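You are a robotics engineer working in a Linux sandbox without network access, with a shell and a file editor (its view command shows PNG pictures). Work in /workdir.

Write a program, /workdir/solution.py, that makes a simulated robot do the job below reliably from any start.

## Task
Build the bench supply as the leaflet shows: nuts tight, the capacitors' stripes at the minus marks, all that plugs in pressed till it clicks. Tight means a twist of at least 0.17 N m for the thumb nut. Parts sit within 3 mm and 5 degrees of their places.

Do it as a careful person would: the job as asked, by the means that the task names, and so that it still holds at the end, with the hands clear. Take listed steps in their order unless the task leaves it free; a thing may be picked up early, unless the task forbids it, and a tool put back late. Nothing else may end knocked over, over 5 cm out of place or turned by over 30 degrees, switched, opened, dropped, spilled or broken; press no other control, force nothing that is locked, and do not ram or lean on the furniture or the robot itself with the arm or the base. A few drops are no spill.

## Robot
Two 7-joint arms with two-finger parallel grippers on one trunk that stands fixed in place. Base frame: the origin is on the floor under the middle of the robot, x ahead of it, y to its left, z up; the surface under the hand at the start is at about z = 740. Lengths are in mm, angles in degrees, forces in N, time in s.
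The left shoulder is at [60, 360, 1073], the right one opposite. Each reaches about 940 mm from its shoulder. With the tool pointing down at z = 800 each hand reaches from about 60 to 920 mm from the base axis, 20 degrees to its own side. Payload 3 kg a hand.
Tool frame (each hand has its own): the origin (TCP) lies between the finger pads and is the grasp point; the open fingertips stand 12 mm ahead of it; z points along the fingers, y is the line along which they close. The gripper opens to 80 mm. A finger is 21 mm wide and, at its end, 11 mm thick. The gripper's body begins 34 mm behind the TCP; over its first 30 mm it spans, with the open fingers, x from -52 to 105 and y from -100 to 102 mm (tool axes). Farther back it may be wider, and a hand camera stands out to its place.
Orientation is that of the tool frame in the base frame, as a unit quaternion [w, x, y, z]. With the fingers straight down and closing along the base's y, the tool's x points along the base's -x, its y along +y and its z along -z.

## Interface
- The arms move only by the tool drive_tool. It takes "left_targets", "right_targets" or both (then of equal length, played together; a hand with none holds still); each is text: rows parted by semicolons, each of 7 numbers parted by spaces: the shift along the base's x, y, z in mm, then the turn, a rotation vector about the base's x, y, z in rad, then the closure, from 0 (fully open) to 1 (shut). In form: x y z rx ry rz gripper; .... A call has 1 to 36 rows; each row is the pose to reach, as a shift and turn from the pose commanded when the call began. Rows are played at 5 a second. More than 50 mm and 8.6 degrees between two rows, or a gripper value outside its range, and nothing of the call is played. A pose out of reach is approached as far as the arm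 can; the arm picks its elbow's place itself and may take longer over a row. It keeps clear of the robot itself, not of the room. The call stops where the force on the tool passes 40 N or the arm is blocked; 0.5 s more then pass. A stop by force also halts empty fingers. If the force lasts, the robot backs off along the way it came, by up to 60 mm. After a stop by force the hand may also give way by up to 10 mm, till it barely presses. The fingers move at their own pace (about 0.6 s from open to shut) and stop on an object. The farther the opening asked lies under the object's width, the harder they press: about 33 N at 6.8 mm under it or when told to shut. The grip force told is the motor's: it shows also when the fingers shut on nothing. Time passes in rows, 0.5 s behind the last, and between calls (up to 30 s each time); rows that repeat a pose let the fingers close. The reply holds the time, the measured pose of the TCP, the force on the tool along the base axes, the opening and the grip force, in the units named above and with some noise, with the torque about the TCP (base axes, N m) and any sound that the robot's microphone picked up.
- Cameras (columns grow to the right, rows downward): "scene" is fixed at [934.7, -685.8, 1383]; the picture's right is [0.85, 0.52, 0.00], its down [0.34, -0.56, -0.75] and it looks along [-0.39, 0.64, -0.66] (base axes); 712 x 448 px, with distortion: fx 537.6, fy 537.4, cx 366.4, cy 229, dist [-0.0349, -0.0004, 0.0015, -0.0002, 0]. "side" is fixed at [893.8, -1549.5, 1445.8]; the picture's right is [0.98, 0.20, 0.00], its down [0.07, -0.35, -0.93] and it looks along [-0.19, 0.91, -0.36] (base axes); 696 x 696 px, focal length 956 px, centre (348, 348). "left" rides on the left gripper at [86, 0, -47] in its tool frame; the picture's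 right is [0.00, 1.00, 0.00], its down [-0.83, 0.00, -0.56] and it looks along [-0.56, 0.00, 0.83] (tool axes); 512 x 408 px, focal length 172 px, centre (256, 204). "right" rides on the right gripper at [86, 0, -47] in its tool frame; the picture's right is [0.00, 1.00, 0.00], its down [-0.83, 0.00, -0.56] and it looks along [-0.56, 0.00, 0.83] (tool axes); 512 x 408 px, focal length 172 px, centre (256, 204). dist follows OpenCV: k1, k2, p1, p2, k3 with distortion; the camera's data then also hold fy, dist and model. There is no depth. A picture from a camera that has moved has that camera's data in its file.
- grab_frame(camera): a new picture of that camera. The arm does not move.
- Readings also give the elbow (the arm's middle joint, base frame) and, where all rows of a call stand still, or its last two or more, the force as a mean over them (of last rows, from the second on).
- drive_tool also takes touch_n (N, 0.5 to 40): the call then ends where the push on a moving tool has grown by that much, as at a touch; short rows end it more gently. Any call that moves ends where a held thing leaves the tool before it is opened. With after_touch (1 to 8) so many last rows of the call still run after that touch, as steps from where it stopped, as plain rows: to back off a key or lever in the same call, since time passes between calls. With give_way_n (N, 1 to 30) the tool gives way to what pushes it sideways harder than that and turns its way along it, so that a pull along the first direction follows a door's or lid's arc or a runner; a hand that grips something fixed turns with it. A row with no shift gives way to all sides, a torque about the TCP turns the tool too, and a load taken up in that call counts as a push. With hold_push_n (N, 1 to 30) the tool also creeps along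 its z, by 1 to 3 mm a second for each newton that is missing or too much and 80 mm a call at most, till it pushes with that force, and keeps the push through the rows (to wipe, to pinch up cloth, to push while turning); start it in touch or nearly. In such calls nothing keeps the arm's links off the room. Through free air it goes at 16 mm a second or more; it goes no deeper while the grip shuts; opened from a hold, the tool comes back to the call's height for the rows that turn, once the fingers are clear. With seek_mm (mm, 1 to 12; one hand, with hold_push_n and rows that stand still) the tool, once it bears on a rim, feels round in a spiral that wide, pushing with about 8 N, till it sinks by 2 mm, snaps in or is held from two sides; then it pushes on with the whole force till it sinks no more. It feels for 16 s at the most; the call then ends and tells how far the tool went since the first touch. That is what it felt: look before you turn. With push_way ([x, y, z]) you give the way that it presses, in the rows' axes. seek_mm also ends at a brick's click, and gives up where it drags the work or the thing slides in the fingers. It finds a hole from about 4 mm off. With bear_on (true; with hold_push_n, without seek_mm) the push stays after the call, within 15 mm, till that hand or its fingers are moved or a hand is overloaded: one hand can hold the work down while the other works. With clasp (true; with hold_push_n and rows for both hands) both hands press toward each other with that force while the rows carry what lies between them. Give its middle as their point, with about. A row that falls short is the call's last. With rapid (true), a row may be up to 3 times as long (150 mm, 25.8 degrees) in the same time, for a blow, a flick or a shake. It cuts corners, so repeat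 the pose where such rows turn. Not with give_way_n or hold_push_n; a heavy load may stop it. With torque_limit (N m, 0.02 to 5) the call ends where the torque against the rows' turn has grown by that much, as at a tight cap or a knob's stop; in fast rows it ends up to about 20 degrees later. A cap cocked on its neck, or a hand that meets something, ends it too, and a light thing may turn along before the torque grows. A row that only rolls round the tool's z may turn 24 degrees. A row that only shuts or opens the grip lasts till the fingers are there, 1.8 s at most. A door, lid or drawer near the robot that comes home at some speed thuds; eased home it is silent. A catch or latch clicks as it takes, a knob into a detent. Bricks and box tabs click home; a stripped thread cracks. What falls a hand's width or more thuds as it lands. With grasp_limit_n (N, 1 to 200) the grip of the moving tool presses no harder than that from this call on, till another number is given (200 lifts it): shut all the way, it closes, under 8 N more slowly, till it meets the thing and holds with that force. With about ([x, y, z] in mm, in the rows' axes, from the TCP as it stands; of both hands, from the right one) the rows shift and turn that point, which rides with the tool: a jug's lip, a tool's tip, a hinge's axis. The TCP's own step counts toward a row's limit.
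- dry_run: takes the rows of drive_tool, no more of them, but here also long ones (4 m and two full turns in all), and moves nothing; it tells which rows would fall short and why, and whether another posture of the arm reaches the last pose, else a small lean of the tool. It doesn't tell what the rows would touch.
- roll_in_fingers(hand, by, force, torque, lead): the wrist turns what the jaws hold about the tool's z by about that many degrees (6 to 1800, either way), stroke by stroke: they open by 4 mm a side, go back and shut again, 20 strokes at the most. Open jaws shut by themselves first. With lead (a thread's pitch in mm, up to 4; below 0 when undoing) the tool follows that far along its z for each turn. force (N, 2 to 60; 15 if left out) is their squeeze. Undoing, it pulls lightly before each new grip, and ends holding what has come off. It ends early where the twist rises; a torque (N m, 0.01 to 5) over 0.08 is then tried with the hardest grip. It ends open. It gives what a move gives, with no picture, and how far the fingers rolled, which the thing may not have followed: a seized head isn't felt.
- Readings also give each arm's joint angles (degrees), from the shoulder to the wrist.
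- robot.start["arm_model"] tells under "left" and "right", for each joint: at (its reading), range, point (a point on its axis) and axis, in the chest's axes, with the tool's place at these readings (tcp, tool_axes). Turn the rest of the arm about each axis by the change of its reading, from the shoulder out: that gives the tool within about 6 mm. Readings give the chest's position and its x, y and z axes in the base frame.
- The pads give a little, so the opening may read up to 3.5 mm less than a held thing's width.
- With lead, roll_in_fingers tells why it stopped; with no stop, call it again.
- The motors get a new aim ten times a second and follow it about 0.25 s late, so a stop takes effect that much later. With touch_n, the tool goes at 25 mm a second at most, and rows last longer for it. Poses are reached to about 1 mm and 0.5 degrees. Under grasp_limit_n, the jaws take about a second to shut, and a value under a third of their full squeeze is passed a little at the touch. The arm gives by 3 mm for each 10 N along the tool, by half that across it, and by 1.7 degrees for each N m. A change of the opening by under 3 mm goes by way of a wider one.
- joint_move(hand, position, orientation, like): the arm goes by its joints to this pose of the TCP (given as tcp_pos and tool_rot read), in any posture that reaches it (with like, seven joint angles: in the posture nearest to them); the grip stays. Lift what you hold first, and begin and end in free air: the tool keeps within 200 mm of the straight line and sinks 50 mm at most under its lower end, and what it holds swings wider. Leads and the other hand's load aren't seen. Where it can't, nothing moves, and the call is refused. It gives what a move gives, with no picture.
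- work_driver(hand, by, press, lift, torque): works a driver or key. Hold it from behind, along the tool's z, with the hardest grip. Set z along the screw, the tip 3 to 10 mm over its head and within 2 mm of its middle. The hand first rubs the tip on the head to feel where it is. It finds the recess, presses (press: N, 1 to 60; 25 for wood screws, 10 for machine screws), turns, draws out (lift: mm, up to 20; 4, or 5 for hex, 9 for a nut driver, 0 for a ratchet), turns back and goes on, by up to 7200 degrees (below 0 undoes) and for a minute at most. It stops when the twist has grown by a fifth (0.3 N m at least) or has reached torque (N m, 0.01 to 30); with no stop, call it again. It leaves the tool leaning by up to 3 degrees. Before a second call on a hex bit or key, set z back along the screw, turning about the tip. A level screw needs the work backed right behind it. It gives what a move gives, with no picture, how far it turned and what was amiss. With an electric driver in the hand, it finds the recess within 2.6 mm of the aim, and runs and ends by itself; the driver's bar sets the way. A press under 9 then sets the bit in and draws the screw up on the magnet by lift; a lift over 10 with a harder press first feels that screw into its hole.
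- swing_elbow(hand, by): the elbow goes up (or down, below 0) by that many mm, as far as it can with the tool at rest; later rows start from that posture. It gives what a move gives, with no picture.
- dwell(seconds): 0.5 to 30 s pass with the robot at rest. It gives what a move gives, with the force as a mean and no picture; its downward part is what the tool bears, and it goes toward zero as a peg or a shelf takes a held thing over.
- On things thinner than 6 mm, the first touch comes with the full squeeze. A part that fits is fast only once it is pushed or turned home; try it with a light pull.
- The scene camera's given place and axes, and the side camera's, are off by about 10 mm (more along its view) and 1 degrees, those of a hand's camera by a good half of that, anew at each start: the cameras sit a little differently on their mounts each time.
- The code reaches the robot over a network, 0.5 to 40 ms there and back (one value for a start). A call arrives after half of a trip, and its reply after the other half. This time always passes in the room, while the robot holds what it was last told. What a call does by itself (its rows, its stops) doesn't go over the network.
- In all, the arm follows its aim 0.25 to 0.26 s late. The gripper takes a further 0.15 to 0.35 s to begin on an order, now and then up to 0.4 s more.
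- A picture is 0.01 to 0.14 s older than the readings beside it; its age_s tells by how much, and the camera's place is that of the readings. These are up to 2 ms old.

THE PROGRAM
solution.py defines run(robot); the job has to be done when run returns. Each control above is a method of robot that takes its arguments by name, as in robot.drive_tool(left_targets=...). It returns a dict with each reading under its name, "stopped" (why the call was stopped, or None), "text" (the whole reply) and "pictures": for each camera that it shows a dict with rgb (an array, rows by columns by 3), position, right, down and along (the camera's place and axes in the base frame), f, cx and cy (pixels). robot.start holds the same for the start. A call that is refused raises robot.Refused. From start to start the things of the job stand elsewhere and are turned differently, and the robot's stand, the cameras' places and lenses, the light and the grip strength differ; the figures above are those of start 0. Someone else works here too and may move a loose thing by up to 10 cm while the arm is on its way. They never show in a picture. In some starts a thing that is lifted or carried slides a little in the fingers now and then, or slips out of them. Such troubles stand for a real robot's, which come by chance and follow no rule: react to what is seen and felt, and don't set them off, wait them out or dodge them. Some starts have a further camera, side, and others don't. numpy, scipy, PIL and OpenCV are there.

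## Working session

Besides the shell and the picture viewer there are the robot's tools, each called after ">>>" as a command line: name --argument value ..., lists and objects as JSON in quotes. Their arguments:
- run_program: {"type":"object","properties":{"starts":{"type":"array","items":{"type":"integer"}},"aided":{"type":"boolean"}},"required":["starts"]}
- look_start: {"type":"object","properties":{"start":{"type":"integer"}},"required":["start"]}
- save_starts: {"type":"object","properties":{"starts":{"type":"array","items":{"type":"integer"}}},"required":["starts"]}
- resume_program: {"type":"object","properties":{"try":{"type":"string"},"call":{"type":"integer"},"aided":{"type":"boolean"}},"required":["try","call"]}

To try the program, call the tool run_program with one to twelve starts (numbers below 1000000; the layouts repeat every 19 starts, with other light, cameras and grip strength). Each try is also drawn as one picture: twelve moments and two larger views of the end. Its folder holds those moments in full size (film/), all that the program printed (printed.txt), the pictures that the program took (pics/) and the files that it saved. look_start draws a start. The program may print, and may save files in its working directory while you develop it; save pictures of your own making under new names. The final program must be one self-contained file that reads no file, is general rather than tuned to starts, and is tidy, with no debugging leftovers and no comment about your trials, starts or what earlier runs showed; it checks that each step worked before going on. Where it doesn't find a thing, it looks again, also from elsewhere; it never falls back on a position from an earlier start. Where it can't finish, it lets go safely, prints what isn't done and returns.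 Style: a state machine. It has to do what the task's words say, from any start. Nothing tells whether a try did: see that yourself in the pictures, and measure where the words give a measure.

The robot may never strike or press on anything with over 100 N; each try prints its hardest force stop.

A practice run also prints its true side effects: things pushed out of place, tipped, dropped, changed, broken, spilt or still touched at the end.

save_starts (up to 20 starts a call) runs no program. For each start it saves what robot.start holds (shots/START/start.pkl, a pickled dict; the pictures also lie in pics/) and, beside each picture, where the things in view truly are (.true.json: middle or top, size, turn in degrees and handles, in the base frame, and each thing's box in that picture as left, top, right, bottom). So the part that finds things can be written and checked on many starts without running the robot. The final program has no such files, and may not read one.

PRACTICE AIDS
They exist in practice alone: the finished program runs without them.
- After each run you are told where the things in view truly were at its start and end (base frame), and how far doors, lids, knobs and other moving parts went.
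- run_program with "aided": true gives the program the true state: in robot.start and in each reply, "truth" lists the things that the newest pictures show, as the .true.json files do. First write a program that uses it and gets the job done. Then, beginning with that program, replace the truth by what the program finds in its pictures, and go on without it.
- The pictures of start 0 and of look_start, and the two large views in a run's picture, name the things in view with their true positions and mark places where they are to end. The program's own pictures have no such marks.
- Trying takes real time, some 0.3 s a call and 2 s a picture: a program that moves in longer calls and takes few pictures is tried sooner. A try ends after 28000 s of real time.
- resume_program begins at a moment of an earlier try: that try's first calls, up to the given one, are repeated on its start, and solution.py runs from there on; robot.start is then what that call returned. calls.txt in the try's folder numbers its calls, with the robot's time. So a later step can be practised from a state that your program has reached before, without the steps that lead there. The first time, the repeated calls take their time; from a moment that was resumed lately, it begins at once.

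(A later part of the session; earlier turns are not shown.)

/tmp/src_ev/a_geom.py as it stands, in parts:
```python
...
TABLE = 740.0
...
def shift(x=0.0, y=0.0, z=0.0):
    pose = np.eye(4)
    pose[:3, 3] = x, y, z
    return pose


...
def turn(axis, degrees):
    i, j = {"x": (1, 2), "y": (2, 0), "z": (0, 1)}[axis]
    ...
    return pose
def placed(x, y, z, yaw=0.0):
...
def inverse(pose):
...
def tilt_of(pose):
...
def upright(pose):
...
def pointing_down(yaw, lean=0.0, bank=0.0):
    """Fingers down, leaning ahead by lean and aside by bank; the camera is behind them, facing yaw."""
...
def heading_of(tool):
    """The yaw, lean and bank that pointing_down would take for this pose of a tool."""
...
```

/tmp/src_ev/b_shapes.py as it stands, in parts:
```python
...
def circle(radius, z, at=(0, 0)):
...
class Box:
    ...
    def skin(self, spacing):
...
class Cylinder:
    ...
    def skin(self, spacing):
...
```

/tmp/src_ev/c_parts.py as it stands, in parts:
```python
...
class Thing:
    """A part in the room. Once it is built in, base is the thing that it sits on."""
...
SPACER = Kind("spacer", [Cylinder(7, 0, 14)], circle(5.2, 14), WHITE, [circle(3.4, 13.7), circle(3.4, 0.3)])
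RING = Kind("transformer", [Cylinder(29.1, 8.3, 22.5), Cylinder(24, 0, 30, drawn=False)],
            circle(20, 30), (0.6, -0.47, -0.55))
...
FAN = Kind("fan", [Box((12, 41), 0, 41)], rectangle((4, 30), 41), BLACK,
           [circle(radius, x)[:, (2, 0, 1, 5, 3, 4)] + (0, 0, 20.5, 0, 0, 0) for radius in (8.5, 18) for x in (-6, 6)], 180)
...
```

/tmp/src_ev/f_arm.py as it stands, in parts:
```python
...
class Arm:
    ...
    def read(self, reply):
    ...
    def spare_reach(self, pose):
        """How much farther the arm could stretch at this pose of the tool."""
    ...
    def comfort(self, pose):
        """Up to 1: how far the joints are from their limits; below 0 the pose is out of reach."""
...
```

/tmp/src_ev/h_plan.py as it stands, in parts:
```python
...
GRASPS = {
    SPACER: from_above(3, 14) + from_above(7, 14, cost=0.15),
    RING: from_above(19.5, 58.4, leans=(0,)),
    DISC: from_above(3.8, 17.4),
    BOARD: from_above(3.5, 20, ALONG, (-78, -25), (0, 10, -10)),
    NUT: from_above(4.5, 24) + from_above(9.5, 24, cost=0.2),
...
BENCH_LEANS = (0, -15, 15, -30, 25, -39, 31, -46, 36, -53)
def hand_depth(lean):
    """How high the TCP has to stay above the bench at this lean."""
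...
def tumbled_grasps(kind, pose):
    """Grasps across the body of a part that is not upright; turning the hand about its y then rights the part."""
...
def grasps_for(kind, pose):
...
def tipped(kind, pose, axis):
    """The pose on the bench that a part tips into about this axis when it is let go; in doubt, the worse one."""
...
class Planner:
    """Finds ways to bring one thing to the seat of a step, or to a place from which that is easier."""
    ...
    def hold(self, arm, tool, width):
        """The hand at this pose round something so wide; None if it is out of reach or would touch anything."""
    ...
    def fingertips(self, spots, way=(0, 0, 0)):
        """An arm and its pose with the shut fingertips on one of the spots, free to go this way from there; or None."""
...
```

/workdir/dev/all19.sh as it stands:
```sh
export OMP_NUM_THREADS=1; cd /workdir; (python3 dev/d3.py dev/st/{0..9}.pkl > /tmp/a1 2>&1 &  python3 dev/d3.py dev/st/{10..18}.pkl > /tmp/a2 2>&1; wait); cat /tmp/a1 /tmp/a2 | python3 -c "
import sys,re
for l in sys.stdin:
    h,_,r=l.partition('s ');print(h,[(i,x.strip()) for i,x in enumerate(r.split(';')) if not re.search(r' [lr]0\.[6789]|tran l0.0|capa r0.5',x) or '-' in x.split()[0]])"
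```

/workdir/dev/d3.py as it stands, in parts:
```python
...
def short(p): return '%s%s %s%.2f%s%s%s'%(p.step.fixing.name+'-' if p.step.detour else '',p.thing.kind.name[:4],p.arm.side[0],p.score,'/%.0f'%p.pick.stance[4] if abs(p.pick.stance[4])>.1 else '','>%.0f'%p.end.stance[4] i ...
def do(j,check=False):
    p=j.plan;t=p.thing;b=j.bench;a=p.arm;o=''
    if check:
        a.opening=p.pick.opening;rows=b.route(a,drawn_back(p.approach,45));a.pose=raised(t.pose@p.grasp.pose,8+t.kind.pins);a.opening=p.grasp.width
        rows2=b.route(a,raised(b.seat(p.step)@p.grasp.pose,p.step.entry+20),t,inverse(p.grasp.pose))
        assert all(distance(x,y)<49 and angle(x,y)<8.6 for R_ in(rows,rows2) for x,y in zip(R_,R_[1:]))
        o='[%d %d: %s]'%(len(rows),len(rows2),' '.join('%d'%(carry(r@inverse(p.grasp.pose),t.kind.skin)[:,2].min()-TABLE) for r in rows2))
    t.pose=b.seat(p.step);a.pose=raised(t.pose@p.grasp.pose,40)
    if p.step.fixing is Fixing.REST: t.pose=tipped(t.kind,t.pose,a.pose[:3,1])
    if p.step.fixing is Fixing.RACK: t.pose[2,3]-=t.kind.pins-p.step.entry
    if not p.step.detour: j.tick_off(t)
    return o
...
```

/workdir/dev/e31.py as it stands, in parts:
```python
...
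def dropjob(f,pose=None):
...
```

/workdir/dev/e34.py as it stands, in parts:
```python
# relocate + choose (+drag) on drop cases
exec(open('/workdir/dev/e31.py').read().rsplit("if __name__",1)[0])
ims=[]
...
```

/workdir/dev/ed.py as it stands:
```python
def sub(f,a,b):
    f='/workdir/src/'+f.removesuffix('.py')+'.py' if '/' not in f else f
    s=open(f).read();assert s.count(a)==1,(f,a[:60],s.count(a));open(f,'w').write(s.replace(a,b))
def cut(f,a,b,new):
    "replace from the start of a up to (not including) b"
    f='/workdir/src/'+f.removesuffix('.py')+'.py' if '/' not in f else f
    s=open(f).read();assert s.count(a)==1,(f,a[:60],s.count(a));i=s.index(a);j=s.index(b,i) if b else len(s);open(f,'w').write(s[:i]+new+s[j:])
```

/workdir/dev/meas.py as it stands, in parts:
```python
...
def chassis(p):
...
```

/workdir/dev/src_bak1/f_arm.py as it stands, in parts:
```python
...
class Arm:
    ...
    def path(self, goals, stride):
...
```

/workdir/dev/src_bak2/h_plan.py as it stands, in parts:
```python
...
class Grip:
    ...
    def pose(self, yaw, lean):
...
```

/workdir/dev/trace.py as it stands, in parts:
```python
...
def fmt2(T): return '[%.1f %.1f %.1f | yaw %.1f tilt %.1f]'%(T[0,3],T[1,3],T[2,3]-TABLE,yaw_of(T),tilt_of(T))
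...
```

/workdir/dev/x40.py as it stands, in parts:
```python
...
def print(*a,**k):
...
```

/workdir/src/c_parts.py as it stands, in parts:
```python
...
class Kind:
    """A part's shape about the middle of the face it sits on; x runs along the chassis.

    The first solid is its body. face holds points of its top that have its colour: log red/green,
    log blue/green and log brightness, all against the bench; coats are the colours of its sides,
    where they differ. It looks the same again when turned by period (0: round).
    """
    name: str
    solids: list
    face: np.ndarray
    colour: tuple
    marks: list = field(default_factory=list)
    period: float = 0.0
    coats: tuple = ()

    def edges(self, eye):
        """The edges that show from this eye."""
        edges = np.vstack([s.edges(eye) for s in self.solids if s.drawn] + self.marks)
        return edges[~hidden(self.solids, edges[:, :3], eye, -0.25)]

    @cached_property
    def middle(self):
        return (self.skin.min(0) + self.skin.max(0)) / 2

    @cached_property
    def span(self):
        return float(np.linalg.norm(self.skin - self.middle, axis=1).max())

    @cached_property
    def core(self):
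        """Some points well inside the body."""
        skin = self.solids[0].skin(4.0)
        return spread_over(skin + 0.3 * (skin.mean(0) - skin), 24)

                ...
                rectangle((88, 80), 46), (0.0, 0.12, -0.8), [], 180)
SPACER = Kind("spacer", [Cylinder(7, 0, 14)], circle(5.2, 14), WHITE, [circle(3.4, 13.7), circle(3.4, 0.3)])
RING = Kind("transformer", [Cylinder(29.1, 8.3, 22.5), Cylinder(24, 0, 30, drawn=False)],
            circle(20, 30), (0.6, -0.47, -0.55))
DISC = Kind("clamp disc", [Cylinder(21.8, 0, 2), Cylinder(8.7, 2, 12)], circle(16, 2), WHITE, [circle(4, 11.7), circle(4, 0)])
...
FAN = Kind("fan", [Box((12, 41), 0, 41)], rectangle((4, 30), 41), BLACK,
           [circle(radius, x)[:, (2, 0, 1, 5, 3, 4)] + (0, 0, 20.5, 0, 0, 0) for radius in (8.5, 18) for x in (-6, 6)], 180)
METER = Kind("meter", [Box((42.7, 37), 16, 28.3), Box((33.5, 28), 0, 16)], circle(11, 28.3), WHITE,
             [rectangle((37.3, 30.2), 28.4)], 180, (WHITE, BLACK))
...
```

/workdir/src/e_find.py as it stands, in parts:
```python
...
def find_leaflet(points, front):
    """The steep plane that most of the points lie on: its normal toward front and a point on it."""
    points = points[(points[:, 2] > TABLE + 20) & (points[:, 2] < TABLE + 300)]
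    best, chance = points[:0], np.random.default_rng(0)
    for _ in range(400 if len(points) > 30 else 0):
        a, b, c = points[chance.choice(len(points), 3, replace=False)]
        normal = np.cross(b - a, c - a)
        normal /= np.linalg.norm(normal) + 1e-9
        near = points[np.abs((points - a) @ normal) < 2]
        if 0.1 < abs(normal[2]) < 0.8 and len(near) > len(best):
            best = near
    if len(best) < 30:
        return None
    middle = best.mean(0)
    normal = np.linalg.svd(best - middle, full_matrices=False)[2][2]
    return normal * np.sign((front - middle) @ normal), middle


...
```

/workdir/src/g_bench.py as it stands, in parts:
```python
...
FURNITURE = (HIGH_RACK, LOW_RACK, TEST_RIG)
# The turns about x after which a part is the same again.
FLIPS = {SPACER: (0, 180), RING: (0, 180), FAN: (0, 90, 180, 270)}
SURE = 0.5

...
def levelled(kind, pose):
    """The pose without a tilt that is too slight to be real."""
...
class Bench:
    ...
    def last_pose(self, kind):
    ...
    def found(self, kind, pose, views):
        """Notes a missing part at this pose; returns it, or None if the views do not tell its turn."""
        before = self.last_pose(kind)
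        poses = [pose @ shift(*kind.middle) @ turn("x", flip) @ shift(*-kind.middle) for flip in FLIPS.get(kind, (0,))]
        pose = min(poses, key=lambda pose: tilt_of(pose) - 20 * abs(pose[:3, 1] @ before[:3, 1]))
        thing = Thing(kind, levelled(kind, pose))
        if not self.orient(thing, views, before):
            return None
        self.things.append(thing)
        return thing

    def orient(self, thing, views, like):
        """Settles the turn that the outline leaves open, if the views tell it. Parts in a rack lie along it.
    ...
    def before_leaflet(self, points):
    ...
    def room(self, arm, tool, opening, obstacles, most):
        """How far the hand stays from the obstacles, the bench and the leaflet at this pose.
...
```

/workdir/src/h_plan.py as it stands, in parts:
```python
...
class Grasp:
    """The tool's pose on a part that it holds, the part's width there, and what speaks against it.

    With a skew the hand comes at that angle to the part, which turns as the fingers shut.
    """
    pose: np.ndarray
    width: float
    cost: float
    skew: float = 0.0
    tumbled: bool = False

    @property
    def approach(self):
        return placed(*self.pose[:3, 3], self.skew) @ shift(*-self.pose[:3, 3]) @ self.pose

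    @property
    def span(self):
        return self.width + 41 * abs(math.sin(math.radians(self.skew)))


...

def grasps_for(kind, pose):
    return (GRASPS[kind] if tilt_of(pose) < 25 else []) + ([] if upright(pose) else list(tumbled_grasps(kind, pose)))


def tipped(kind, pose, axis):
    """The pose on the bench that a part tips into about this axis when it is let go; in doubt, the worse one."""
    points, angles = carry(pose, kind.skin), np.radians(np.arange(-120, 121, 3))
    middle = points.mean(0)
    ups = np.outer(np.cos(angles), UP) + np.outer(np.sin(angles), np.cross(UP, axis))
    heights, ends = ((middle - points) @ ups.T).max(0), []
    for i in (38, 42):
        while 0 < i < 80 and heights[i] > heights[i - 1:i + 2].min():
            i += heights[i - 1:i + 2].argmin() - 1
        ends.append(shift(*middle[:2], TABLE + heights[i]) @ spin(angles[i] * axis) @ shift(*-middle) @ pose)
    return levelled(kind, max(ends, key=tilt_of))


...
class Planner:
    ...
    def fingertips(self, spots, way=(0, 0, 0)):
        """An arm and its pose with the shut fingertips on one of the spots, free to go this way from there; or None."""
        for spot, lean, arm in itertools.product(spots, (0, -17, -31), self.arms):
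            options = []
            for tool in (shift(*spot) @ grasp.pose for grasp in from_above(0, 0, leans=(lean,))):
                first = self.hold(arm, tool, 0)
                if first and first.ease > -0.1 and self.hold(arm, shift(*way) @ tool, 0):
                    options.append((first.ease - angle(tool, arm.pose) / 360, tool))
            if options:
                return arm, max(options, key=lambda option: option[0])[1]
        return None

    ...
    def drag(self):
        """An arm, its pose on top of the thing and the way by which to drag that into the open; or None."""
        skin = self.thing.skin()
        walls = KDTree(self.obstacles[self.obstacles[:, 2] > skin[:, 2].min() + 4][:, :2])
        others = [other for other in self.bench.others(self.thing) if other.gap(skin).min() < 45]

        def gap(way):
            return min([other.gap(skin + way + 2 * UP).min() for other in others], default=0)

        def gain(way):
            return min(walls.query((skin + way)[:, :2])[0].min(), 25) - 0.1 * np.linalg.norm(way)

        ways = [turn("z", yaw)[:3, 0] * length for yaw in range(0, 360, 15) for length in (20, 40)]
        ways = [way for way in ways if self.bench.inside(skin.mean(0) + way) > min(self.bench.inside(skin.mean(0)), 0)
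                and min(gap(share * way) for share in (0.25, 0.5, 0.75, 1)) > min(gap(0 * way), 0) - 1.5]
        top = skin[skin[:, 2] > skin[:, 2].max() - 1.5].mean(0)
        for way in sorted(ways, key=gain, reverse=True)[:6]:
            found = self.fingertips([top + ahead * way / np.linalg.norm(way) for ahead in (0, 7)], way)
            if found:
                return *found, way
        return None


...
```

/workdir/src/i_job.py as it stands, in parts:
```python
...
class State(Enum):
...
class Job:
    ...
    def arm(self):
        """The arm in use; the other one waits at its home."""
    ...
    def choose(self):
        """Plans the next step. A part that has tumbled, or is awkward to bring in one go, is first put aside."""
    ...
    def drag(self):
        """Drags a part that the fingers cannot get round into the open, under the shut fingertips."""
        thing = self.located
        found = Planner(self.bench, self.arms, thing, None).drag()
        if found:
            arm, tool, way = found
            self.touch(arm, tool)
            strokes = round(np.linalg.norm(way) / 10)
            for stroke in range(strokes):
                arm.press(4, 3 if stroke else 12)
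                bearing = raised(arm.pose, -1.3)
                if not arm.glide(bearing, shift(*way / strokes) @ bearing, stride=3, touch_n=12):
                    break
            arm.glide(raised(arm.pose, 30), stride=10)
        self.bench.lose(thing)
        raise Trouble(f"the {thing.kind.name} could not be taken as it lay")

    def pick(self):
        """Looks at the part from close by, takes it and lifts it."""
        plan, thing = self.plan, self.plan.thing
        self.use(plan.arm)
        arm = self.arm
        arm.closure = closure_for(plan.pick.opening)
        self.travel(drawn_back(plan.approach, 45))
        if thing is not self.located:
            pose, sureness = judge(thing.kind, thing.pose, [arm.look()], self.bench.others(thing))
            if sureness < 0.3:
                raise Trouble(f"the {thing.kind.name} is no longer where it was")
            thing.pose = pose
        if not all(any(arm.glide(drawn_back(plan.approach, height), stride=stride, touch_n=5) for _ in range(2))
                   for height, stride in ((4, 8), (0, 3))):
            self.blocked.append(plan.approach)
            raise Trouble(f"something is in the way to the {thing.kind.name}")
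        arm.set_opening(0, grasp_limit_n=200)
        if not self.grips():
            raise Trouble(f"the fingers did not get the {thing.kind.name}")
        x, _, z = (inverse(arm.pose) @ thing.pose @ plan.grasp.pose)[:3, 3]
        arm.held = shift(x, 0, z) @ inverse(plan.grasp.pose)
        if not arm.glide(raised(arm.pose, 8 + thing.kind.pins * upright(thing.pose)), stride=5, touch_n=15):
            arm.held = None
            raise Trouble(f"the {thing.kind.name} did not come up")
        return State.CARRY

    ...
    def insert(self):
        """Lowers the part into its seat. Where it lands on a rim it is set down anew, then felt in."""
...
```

```bash
cd /workdir; cat > /tmp/x.py <<'E'
import sys;sys.path.insert(0,'/workdir/dev')
from ed import *
cut('g_bench','''        before = self.last_pose(kind)
        poses =''','''            return None
        self.things.append(thing)''','''        thing = Thing(kind, levelled(kind, min((pose @ flip for flip in kind.flips), key=tilt_of)))
        if not self.orient(thing, views, self.last_pose(kind)):
''')
sub('g_bench','''# The turns about x after which a part is the same again.
FLIPS = {SPACER: (0, 180), RING: (0, 180), FAN: (0, 90, 180, 270)}
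''','')
sub('c_parts','''    where they differ. It looks the same again when turned by period (0: round).
''','''    where they differ. It looks the same again when turned by period (0: round), or by flip about x.
''')
sub('c_parts','''    coats: tuple = ()
''','''    coats: tuple = ()
    flip: int = 360
''')
sub('c_parts','''    @cached_property
    def span(self):''','''    @cached_property
    def flips(self):
        return [shift(*self.middle) @ turn("x", flip) @ shift(*-self.middle) for flip in range(0, 360, self.flip)]

    @cached_property
    def span(self):''')
sub('c_parts','''[circle(3.4, 13.7), circle(3.4, 0.3)])''','''[circle(3.4, 13.7), circle(3.4, 0.3)], flip=180)''')
sub('c_parts','''circle(20, 30), (0.6, -0.47, -0.55))''','''circle(20, 30), (0.6, -0.47, -0.55), flip=180)''')
sub('c_parts','''for radius in (8.5, 18) for x in (-6, 6)], 180)''','''for radius in (8.5, 18) for x in (-6, 6)],
           180, flip=90)''')
sub('h_plan','''    With a skew the hand comes at that angle to the part, which turns as the fingers shut.
''','''    With a skew the hand comes at that angle to the part, which turns as the fingers shut.
    With a flip the part is taken to be that other way up, which makes no difference to it.
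''')
sub('h_plan','''    tumbled: bool = False

    @property
    def approach(self):
        return placed(*self.pose[:3, 3], self.skew) @ shift(*-self.pose[:3, 3]) @ self.pose
''','''    tumbled: bool = False
    flip: np.ndarray = field(default_factory=shift)

    @property
    def approach(self):
        return self.flip @ placed(*self.pose[:3, 3], self.skew) @ shift(*-self.pose[:3, 3]) @ self.pose
''')
cut('h_plan','''def grasps_for(kind, pose):''','''def tipped(''','''def grasps_for(kind, pose):
    tumbled = [replace(grasp, flip=flip) for flip in kind.flips if not upright(pose) and tilt_of(pose @ flip) < tilt_of(pose) + 20
               for grasp in tumbled_grasps(kind, pose @ flip)]
    return (GRASPS[kind] if tilt_of(pose) < 25 else []) + tumbled


''')
sub('i_job','''(inverse(arm.pose) @ thing.pose @ plan.grasp.pose)[:3, 3]''','''(inverse(arm.pose) @ plan.approach)[:3, 3]''')
E
python3 /tmp/x.py; cat src/a_geom.py | sed -n 1,123p; export OMP_NUM_THREADS=1; time DRAG=1 python3 dev/e34.py runs/033_start107/any_w{245,249,257,297}.pkl runs/033_start104/any_w175.pkl 2>&1 | cut -c1-220
```

```text
"""Builds the bench supply: a state machine that finds, picks, sets and checks each part."""
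import heapq
import itertools
import math
import re
from dataclasses import dataclass, field, replace
from enum import Enum
from functools import cache, cached_property

import cv2
import numpy as np
from scipy.ndimage import maximum_filter1d
from scipy.optimize import least_squares
from scipy.spatial import ConvexHull, KDTree
from scipy.spatial.transform import Rotation

TABLE = 740.0
UP = np.array([0.0, 0.0, 1.0])


# ---------------------------------------------------------------- poses (4 x 4, mm, degrees)

def shift(x=0.0, y=0.0, z=0.0):
    pose = np.eye(4)
    pose[:3, 3] = x, y, z
    return pose


def spin(vector):
    pose = np.eye(4)
    pose[:3, :3] = Rotation.from_rotvec(vector).as_matrix()
    return pose


def turn(axis, degrees):
    i, j = {"x": (1, 2), "y": (2, 0), "z": (0, 1)}[axis]
    pose, cos, sin = np.eye(4), math.cos(math.radians(degrees)), math.sin(math.radians(degrees))
    pose[i, i], pose[i, j], pose[j, i], pose[j, j] = cos, -sin, sin, cos
    return pose


def placed(x, y, z, yaw=0.0):
    return shift(x, y, z) @ turn("z", yaw)


def moved(values):
    """A shift along and a turn about the three axes."""
    return shift(*values[:3]) @ spin(np.radians(values[3:]))


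def raised(pose, height):
    return shift(z=height) @ pose


def inverse(pose):
    back = np.eye(4)
    back[:3, :3] = pose[:3, :3].T
    back[:3, 3] = -pose[:3, 3] @ pose[:3, :3]
    return back


def carry(pose, points):
    return np.asarray(points, float) @ pose[:3, :3].T + pose[:3, 3]


def twist(start, goal):
    """The turn from start to goal, as a rotation vector in the base frame."""
    return Rotation.from_matrix(goal[:3, :3] @ start[:3, :3].T).as_rotvec()


def angle(start, goal):
    return math.degrees(np.linalg.norm(twist(start, goal)))


def distance(start, goal):
    return float(np.linalg.norm(goal[:3, 3] - start[:3, 3]))


def off_line(point, start, end):
    """How far the point is from the line that runs from start to end."""
    way = end - start
    return float(np.linalg.norm(start + way * np.clip((point - start) @ way / (way @ way + 1e-9), 0, 1) - point))


def between(start, goal, share):
    pose = spin(twist(start, goal) * share) @ start
    pose[:3, 3] = start[:3, 3] + (goal[:3, 3] - start[:3, 3]) * share
    return pose


def yaw_of(pose):
    return math.degrees(math.atan2(pose[1, 0] - pose[0, 1], pose[0, 0] + pose[1, 1]))


def tilt_of(pose):
    return math.degrees(math.acos(np.clip(pose[2, 2], -1, 1)))


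def upright(pose):
    return tilt_of(pose) < 6


def wrap(degrees, period=360.0):
    return (degrees + period / 2) % period - period / 2


def pointing_down(yaw, lean=0.0, bank=0.0):
    """Fingers down, leaning ahead by lean and aside by bank; the camera is behind them, facing yaw."""
    return turn("z", yaw) @ turn("x", bank) @ turn("y", 180 - lean)


def heading_of(tool):
    """The yaw, lean and bank that pointing_down would take for this pose of a tool."""
    return np.degrees([math.atan2(-tool[0, 1], tool[1, 1]), math.atan2(-tool[2, 0], -tool[2, 2]),
                       math.asin(np.clip(tool[2, 1], -1, 1))])


def drawn_back(tool, way):
    """The tool's pose after it has gone up this far in the plane between its fingers."""
    up = UP - tool[2, 1] * tool[:3, 1]
    return shift(*way * up / np.linalg.norm(up)) @ tool


runs/033_start107/any_w245.pkl fan was [751.4 -65.5 6.1 | yaw -52.9 tilt 90.0] 0.75 now [755.4 -36.8 6.1 | yaw 37.1 tilt 90.0] 0.75 9s
     fan REST right score -0.36 ease 0.29/1.00 w 41 skew 0 z 14 lean 0->0 bank -0 yaw 217->150 open 53/53 cost 0.15 [755.4 -36.8 6.1 | yaw 37.1 tilt 90.0] 19s
     drag right [110.   0.   0.] [34. 22.  0.] 20s
runs/033_start107/any_w249.pkl fan was [792.1 -46.4 5.7 | yaw -143.0 tilt 90.0] 0.80 now [788.0 -75.2 5.7 | yaw 127.0 tilt 90.0] 0.80 9s
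     fan REST right score -0.52 ease 0.13/1.00 w 41 skew 0 z 16 lean -15->-15 bank 0 yaw -53->-30 open 53/53 cost 0.10 [788.0 -75.2 5.7 | yaw 127.0 tilt 90.0] 16s
     drag right [-130.  -17.    0.] [ 8. 39.  0.] 17s
runs/033_start107/any_w257.pkl fan was [795.9 -23.6 5.9 | yaw -53.0 tilt 90.0] 0.82 now [820.6 -56.4 5.9 | yaw 127.0 tilt 90.0] 0.82 9s
     drag right [-110.  -31.    0.] [13. 15.  0.] 1s
runs/033_start107/any_w297.pkl fan was [841.6 -38.8 6.1 | yaw -45.0 tilt 90.0] 0.83 now [841.6 -38.8 6.1 | yaw -45.0 tilt 90.0] 0.83 9s
     drag right [-110.  -31.    0.] [ -9. -18.   0.] 1s
runs/033_start104/any_w175.pkl fan was [946.7 -150.3 6.9 | yaw 40.0 tilt 90.0] 0.96 now [946.7 -150.3 6.9 | yaw -140.0 tilt 90.0] 0.96 6s
     NO DRAG
real	1m21.861s
user	1m14.822s
sys	0m6.990s
```

```bash
cd /workdir; cat > dev/e45.py <<'E'
exec(open('/workdir/dev/e31.py').read().rsplit("if __name__",1)[0])
for f in sys.argv[1:]:
    j,t,V=dropjob(f);P=Planner(j.bench,j.arms,t,j.todo[0]);G=grasps_for(t.kind,t.pose);print(f,t.kind.name,fmt2(t.pose),len(G),'grasps', [round(hand_depth(l),1) for l in BENCH_LEANS],BENCH_LEANS)
    R={}
    for g in G:
        for a in j.arms:
            T=t.pose@g.approach;h=P.hold(a,T,g.span);k=(*heading_of(T).round()[:2].astype(int).tolist(),round(heading_of(g.pose)[1]))
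            R.setdefault(k,[]).append('%s r%.0f c%.1f z%.0f'%(a.side[0],j.bench.room(a,T,g.span+5,P.obstacles,10.),a.comfort(T),T[2,3]-TABLE)+(' *' if h else ''))
    for k in sorted(R): print(k,R[k][:4])
E
OMP_NUM_THREADS=1 python3 dev/e45.py runs/033_start107/any_w297.pkl | cut -c1-200
```

```text
runs/033_start107/any_w297.pkl fan [841.6 -38.8 6.1 | yaw 135.0 tilt 90.0] 128 grasps [13.5, 15.8, 15.8, 17.1, 16.8, 17.4, 17.2, np.float64(17.7), np.float64(26.8), np.float64(25.9)] (0, -15, 15, -30,
(-135, -46, -136) ['l r-24 c-1.4 z19', 'r r-17 c0.6 z19', 'l r-18 c-1.3 z22', 'r r-12 c0.6 z22']
(-135, -46, 44) ['l r-24 c-1.4 z19', 'r r-17 c0.6 z19', 'l r-18 c-1.3 z22', 'r r-12 c0.6 z22']
(-135, -39, -129) ['l r-20 c-1.4 z18', 'r r-13 c0.6 z18', 'l r-6 c-1.6 z22', 'r r-6 c0.6 z22']
(-135, -39, 51) ['l r-19 c-1.5 z19', 'r r-18 c0.6 z19', 'l r-17 c-1.4 z22', 'r r-16 c0.6 z22']
(-135, -30, -120) ['l r-17 c-1.5 z18', 'r r-16 c0.7 z18', 'l r-9 c-1.4 z22', 'r r-6 c0.6 z22']
(-135, -30, 60) ['l r-15 c-1.5 z22', 'r r-15 c0.7 z22', 'l r-17 c-1.6 z19', 'r r-17 c0.7 z19']
(-135, -15, -105) ['l r-13 c-1.8 z16', 'r r-13 c0.3 z16', 'l r-35 c-2.1 z21', 'r r-35 c-0.7 z21']
(-135, -15, 75) ['l r-3 c-1.7 z17', 'r r-3 c0.7 z17', 'l r-16 c-1.8 z20', 'r r-16 c0.1 z20']
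(-135, 0, -90) ['l r-40 c-2.3 z15', 'r r-40 c-1.3 z15', 'l r-38 c-2.3 z18', 'r r-38 c-1.3 z18']
(-135, 0, 90) ['l r-48 c-2.4 z17', 'r r-48 c-1.7 z17', 'l r-53 c-2.5 z14', 'r r-53 c-1.9 z14']
(-135, 15, -75) ['l r-64 c-3.0 z21', 'r r-64 c-3.5 z21', 'l r-71 c-3.2 z16', 'r r-71 c-3.7 z16']
(-135, 15, 105) ['l r-51 c-2.8 z17', 'r r-51 c-2.9 z17', 'l r-64 c-3.0 z20', 'r r-64 c-3.5 z20']
(-135, 25, -65) ['l r-78 c-3.7 z21', 'r r-78 c-5.0 z21', 'l r-96 c-4.0 z18', 'r r-96 c-5.7 z18']
(-135, 25, 115) ['l r-58 c-3.3 z22', 'r r-58 c-4.1 z22', 'l r-61 c-3.3 z17', 'r r-61 c-4.2 z17']
(-135, 31, -59) ['l r-100 c-4.3 z18', 'r r-100 c-6.5 z18', 'l r-87 c-4.1 z22', 'r r-87 c-6.0 z22']
(-135, 31, 121) ['l r-68 c-3.7 z22', 'r r-68 c-5.2 z22', 'l r-67 c-3.7 z19', 'r r-67 c-5.1 z19']
(-45, -46, -136) ['l r-67 c-9.4 z19', 'r r-67 c-4.8 z19', 'l r-66 c-9.7 z22', 'r r-66 c-4.9 z22']
(-45, -46, 44) ['l r-67 c-9.4 z19', 'r r-67 c-4.8 z19', 'l r-66 c-9.7 z22', 'r r-66 c-4.9 z22']
(-45, -39, -129) ['l r-65 c-8.5 z18', 'r r-65 c-4.3 z18', 'l r-62 c-7.3 z22', 'r r-62 c-3.7 z22']
(-45, -39, 51) ['l r-64 c-7.9 z19', 'r r-64 c-4.0 z19', 'l r-63 c-7.9 z22', 'r r-63 c-4.0 z22']
(-45, -30, -120) ['l r-61 c-6.7 z18', 'r r-61 c-3.4 z18', 'l r-59 c-7.2 z22', 'r r-59 c-3.6 z22']
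(-45, -30, 60) ['l r-59 c-6.5 z22', 'r r-59 c-3.3 z22', 'l r-60 c-6.4 z19', 'r r-60 c-3.3 z19']
(-45, -15, -105) ['l r-56 c-4.6 z16', 'r r-56 c-2.4 z16', 'l r-53 c-3.5 z21', 'r r-53 c-2.0 z21']
(-45, -15, 75) ['l r-56 c-5.0 z17', 'r r-56 c-2.6 z17', 'l r-54 c-4.3 z20', 'r r-54 c-2.3 z20']
(-45, 0, -90) ['l r-52 c-2.6 z15', 'r r-52 c-1.6 z15', 'l r-51 c-2.6 z18', 'r r-51 c-1.6 z18']
(-45, 0, 90) ['l r-51 c-2.2 z17', 'r r-51 c-1.5 z17', 'l r-52 c-2.0 z14', 'r r-52 c-1.4 z14']
(-45, 15, -75) ['l r-53 c-0.7 z21', 'r r-53 c-0.9 z21', 'l r-55 c-0.5 z16', 'r r-55 c-0.9 z16']
(-45, 15, 105) ['l r-55 c-1.3 z17', 'r r-55 c-1.1 z17', 'l r-53 c-0.7 z20', 'r r-53 c-0.9 z20']
(-45, 25, -65) ['l r-56 c0.3 z21', 'r r-56 c-0.6 z21', 'l r-57 c0.9 z18', 'r r-57 c-0.4 z18']
(-45, 25, 115) ['l r-56 c-0.6 z22', 'r r-56 c-0.9 z22', 'l r-58 c-0.6 z17', 'r r-58 c-0.9 z17']
(-45, 31, -59) ['l r-60 c1.0 z18', 'r r-60 c-0.4 z18', 'l r-58 c0.8 z22', 'r r-58 c-0.4 z22']
(-45, 31, 121) ['l r-58 c-0.0 z22', 'r r-58 c-0.7 z22', 'l r-60 c-0.1 z19', 'r r-60 c-0.7 z19']
(45, -46, -136) ['l r-112 c-5.3 z19', 'r r-112 c-8.4 z19', 'l r-117 c-5.4 z22', 'r r-117 c-8.7 z22']
(45, -46, 44) ['l r-113 c-5.3 z19', 'r r-113 c-8.5 z19', 'l r-118 c-5.4 z22', 'r r-118 c-8.7 z22']
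(45, -39, -129) ['l r-86 c-4.8 z18', 'r r-86 c-7.6 z18', 'l r-58 c-4.3 z22', 'r r-58 c-6.4 z22']
(45, -39, 51) ['l r-73 c-4.6 z19', 'r r-73 c-7.0 z19', 'l r-71 c-4.5 z22', 'r r-71 c-7.0 z22']
(45, -30, -120) ['l r-40 c-4.0 z18', 'r r-40 c-5.8 z18', 'l r-50 c-4.2 z22', 'r r-50 c-6.3 z22']
(45, -30, 60) ['l r-34 c-3.9 z22', 'r r-34 c-5.6 z22', 'l r-33 c-3.9 z19', 'r r-33 c-5.5 z19']
(45, -15, -105) ['l r-25 c-3.2 z16', 'r r-25 c-3.7 z16', 'l r1 c-2.7 z21', 'r r-1 c-2.6 z21']
(45, -15, 75) ['l r-34 c-3.3 z17', 'r r-34 c-4.1 z17', 'l r-18 c-3.0 z20', 'r r-18 c-3.5 z20']
(45, 0, -90) ['l r-11 c-2.4 z15', 'r r-11 c-1.8 z15', 'l r-10 c-2.4 z18', 'r r-10 c-1.7 z18']
(45, 0, 90) ['l r-5 c-2.3 z17', 'r r-5 c-1.4 z17', 'l r-8 c-2.3 z14', 'r r-8 c-1.2 z14']
(45, 15, -75) ['l r-9 c-1.8 z21', 'r r-9 c0.1 z21', 'l r-13 c-1.8 z16', 'r r-13 c0.3 z16']
(45, 15, 105) ['l r-11 c-2.0 z17', 'r r-11 c-0.5 z17', 'l r-9 c-1.8 z20', 'r r-9 c0.1 z20']
(45, 25, -65) ['l r-13 c-1.6 z21', 'r r-13 c1.0 z21', 'l r-7 c-1.4 z18', 'r r-10 c1.0 z18']
(45, 25, 115) ['l r-13 c-1.8 z22', 'r r-13 c0.2 z22', 'l r-14 c-1.8 z17', 'r r-14 c0.2 z17']
(45, 31, -59) ['l r-9 c-1.4 z18', 'r r-14 c1.0 z18', 'l r-11 c-1.4 z22', 'r r-13 c1.0 z22']
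(45, 31, 121) ['l r-8 c-1.6 z22', 'r r-8 c0.8 z22', 'l r-13 c-1.7 z19', 'r r-13 c0.6 z19']
(135, -46, -136) ['l r-65 c0.7 z19', 'r r-65 c-0.3 z19', 'l r-63 c0.7 z22', 'r r-63 c-0.2 z22']
(135, -46, 44) ['l r-65 c0.7 z19', 'r r-65 c-0.3 z19', 'l r-64 c0.7 z22', 'r r-64 c-0.2 z22']
(135, -39, -129) ['l r-63 c0.7 z18', 'r r-63 c-0.3 z18', 'l r-61 c0.4 z22', 'r r-61 c-0.6 z22']
(135, -39, 51) ['l r-63 c0.7 z19', 'r r-63 c-0.4 z19', 'l r-61 c0.7 z22', 'r r-61 c-0.4 z22']
(135, -30, -120) ['l r-59 c0.6 z18', 'r r-59 c-0.5 z18', 'l r-57 c0.8 z22', 'r r-57 c-0.4 z22']
(135, -30, 60) ['l r-58 c0.5 z22', 'r r-58 c-0.5 z22', 'l r-59 c0.3 z19', 'r r-59 c-0.6 z19']
(135, -15, -105) ['l r-55 c-0.5 z16', 'r r-55 c-0.9 z16', 'l r-53 c-1.5 z21', 'r r-53 c-1.2 z21']
(135, -15, 75) ['l r-54 c-0.1 z17', 'r r-54 c-0.7 z17', 'l r-53 c-0.7 z20', 'r r-53 c-0.9 z20']
(135, 0, -90) ['l r-52 c-2.1 z15', 'r r-52 c-1.5 z15', 'l r-50 c-2.1 z18', 'r r-50 c-1.4 z18']
(135, 0, 90) ['l r-51 c-2.5 z17', 'r r-51 c-1.6 z17', 'l r-52 c-2.7 z14', 'r r-52 c-1.7 z14']
(135, 15, -75) ['l r-54 c-4.3 z21', 'r r-54 c-2.3 z21', 'l r-56 c-4.6 z16', 'r r-56 c-2.4 z16']
(135, 15, 105) ['l r-55 c-3.7 z17', 'r r-55 c-2.1 z17', 'l r-54 c-4.3 z20', 'r r-54 c-2.3 z20']
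(135, 25, -65) ['l r-58 c-5.9 z21', 'r r-58 c-3.0 z21', 'l r-59 c-6.6 z18', 'r r-59 c-3.4 z18']
(135, 25, 115) ['l r-57 c-5.0 z22', 'r r-57 c-2.6 z22', 'l r-59 c-5.1 z17', 'r r-59 c-2.7 z17']
(135, 31, -59) ['l r-62 c-7.4 z18', 'r r-62 c-3.8 z18', 'l r-59 c-6.9 z22', 'r r-59 c-3.5 z22']
(135, 31, 121) ['l r-59 c-6.1 z22', 'r r-59 c-3.1 z22', 'l r-61 c-6.0 z19', 'r r-61 c-3.1 z19']
```

```bash
cd /workdir; cat > /tmp/x.py <<'E'
import sys;sys.path.insert(0,'/workdir/dev')
from ed import *
sub('h_plan','''            return min(walls.query((skin + way)[:, :2])[0].min(), 25) - 0.1 * np.linalg.norm(way)
''','''            reach = max(arm.spare_reach(shift(*skin.mean(0) + way) @ pointing_down(-45)) for arm in self.arms)
            return (min(walls.query((skin + way)[:, :2])[0].min(), 25) + 0.6 * min(reach, 40)
                    + 0.4 * min(self.bench.before_leaflet(skin + way), 80) - 0.1 * np.linalg.norm(way))
''')
sub('h_plan','for length in (20, 40)]','for length in (20, 40, 70)]')
sub('h_plan','for share in (0.25, 0.5, 0.75, 1))','for share in np.linspace(0.1, 1, 7))')
sub('h_plan','itertools.product(spots, (0, -17, -31), self.arms)','itertools.product(spots, (0, -17, -31, -45), self.arms)')
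E
python3 /tmp/x.py
cat > dev/e46.py <<'E'
# simulate the whole recovery of a located drop case with the planner alone
exec(open('/workdir/dev/e31.py').read().rsplit("if __name__",1)[0])
def simulate(j,t,n=7):
    j.bench.missing=lambda:[];left=len(j.todo);o=[];t0=time.time()
    while len(j.todo)==left and len(o)<n:
        j.located=t;s=j.choose()
        if s is State.DRAG:
            r=Planner(j.bench,j.arms,t,None).drag()
            if not r: o.append('STUCK');break
            t.pose=shift(*r[2])@t.pose;o.append('drag%s/%.0f'%((r[2]@j.bench.chassis.pose[:3,:3])[:2].round(),heading_of(r[1])[1]))
        elif s is State.PICK:
            o.append(short(j.plan));do(j);t.pose=levelled(t.kind,min((t.pose@f for f in t.kind.flips),key=tilt_of));o[-1]+=' t%.0f'%tilt_of(t.pose)
    return ('OK ' if len(j.todo)<left else 'FAIL ')+'; '.join(o)+' %.0fs'%(time.time()-t0)
if __name__=='__main__':
  for f in sys.argv[1:]:
    j,t,V=dropjob(f);print(f[5:],t.kind.name,fmt2(t.pose),simulate(j,t),flush=True)
E
export OMP_NUM_THREADS=1; (python3 dev/e46.py runs/033_start107/any_w{245,297}.pkl & python3 dev/e46.py runs/033_start104/any_w175.pkl runs/033_start107/any_w053.pkl; wait) 2>&1 | cut -c1-320
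```

```text
033_start104/any_w175.pkl fan [946.7 -150.3 6.9 | yaw 40.0 tilt 90.0] FAIL STUCK 1s
033_start107/any_w245.pkl fan [751.4 -65.5 6.1 | yaw 127.1 tilt 90.0] OK REST-fan r-0.37w41 t90; REST-fan r0.19/-46>36w41 t0; fan r0.93w41 t0 31s
033_start107/any_w297.pkl fan [841.6 -38.8 6.1 | yaw 135.0 tilt 90.0] OK drag[-14. -68.]/-31; REST-fan r-0.43/-30w41 t90; REST-fan r0.20/-46>36w41 t0; fan r0.93w41 t0 35s
033_start107/any_w053.pkl clamp disc [379.1 137.3 11.8 | yaw 90.0 tilt 180.0] FAIL REST-clam l-2.62 t180; REST-clam l-2.60 t180; REST-clam l-2.60 t180; REST-clam l-2.60 t180; REST-clam l-2.60 t180; REST-clam l-2.60 t180; REST-clam l-2.60 t180 177s
```

```bash
cd /workdir; cat > /tmp/x.py <<'E'
import sys;sys.path.insert(0,'/workdir/dev')
from ed import *
cut('h_plan','''        top = skin[skin[:, 2] > skin[:, 2].max() - 1.5].mean(0)''','''            if found:
                return *found, way''','''        top = skin[skin[:, 2] > skin[:, 2].max() - 1.5]
        for way in sorted(ways, key=gain, reverse=True)[:6]:
            middle, ahead = top.mean(0), way / np.linalg.norm(way)
            found = self.fingertips([middle, middle + ahead * max(((top - middle) @ ahead).max() - 3, 7)], way)
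''')
E
python3 /tmp/x.py;export OMP_NUM_THREADS=1; python3 dev/e46.py runs/033_start104/any_w175.pkl 2>&1 | cut -c1-320; bash dev/all19.sh 2>&1 | cut -c1-250
```

```text
033_start104/any_w175.pkl fan [946.7 -150.3 6.9 | yaw 40.0 tilt 90.0] OK drag[  7. -70.]/-31; REST-fan r-0.30/-15w41 t90; REST-fan r0.17/-46>36w41 t0; fan r0.98w41 t0 23s
Traceback (most recent call last):
  File "/workdir/dev/d3.py", line 35, in <module>
 [(0, '')]
  File "/workdir/dev/d3.py", line 15, in short
 [(0, '')]
AttributeError: 'NoneType' object ha [(0, "no attribute 'step'")]
Traceback (most recent call last):
  File "/workdir/dev/d3.py", line 35, in <module>
 [(0, '')]
  File "/workdir/dev/d3.py", line 15, in short
 [(0, '')]
AttributeError: 'NoneType' object ha [(0, "no attribute 'step'")]
```

```bash
cd /workdir; sed -i 's/    if not p.step.detour: j.tick_off(t)/    if not p.step.detour: j.sounds+=["snap"]*p.step.clicks;j.tick_off(t)/' dev/d3.py; bash dev/all19.sh 2>&1 | cut -c1-250
```

```text
0 14 [(18, 'blue r0.18/-31')]
1 22 [(14, 'REST-fan r0.03/-38w12'), (17, 'mete r0.58/24'), (19, 'blue r-0.13/-43')]
2 15 [(14, 'REST-fan r0.17/17w12'), (19, 'blue r0.00/-31')]
3 12 [(18, 'blue r-0.12/-43')]
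4 8 []
5 9 [(14, 'REST-fan r0.42/-38w41')]
6 8 []
7 10 [(14, 'REST-fan r-0.16/-43w12')]
8 8 [(14, 'REST-fan r-0.49/-48w12')]
9 10 [(14, 'REST-fan r0.53/-24w41')]
10 9 []
11 10 [(14, 'REST-fan r0.08/-48w12'), (19, 'blue r0.51/-24')]
12 14 [(14, 'REST-fan r0.18/-43w12'), (19, 'blue r-0.37/-48')]
13 14 [(14, 'REST-fan r-0.16/-43w12')]
14 9 []
15 13 [(14, 'REST-fan r0.52/24w12'), (19, 'blue r-0.14/-48')]
16 14 [(14, 'REST-fan r0.46/-31w41'), (19, 'blue r0.55')]
17 13 [(14, 'REST-fan r-0.38/-48w12'), (19, 'blue r0.37/-31')]
18 8 [(14, 'REST-fan r-0.23/-48w12')]
```

```bash
cd /workdir; cp -r src dev/src_bak11; python3 dev/mk.py hook trace; python3 -c "import ast;ast.parse(open('solution.py').read())"; export OMP_NUM_THREADS=1; nohup python3 dev/ev.py > /tmp/ev.out 2>&1 &
```

```text
(no output)
```

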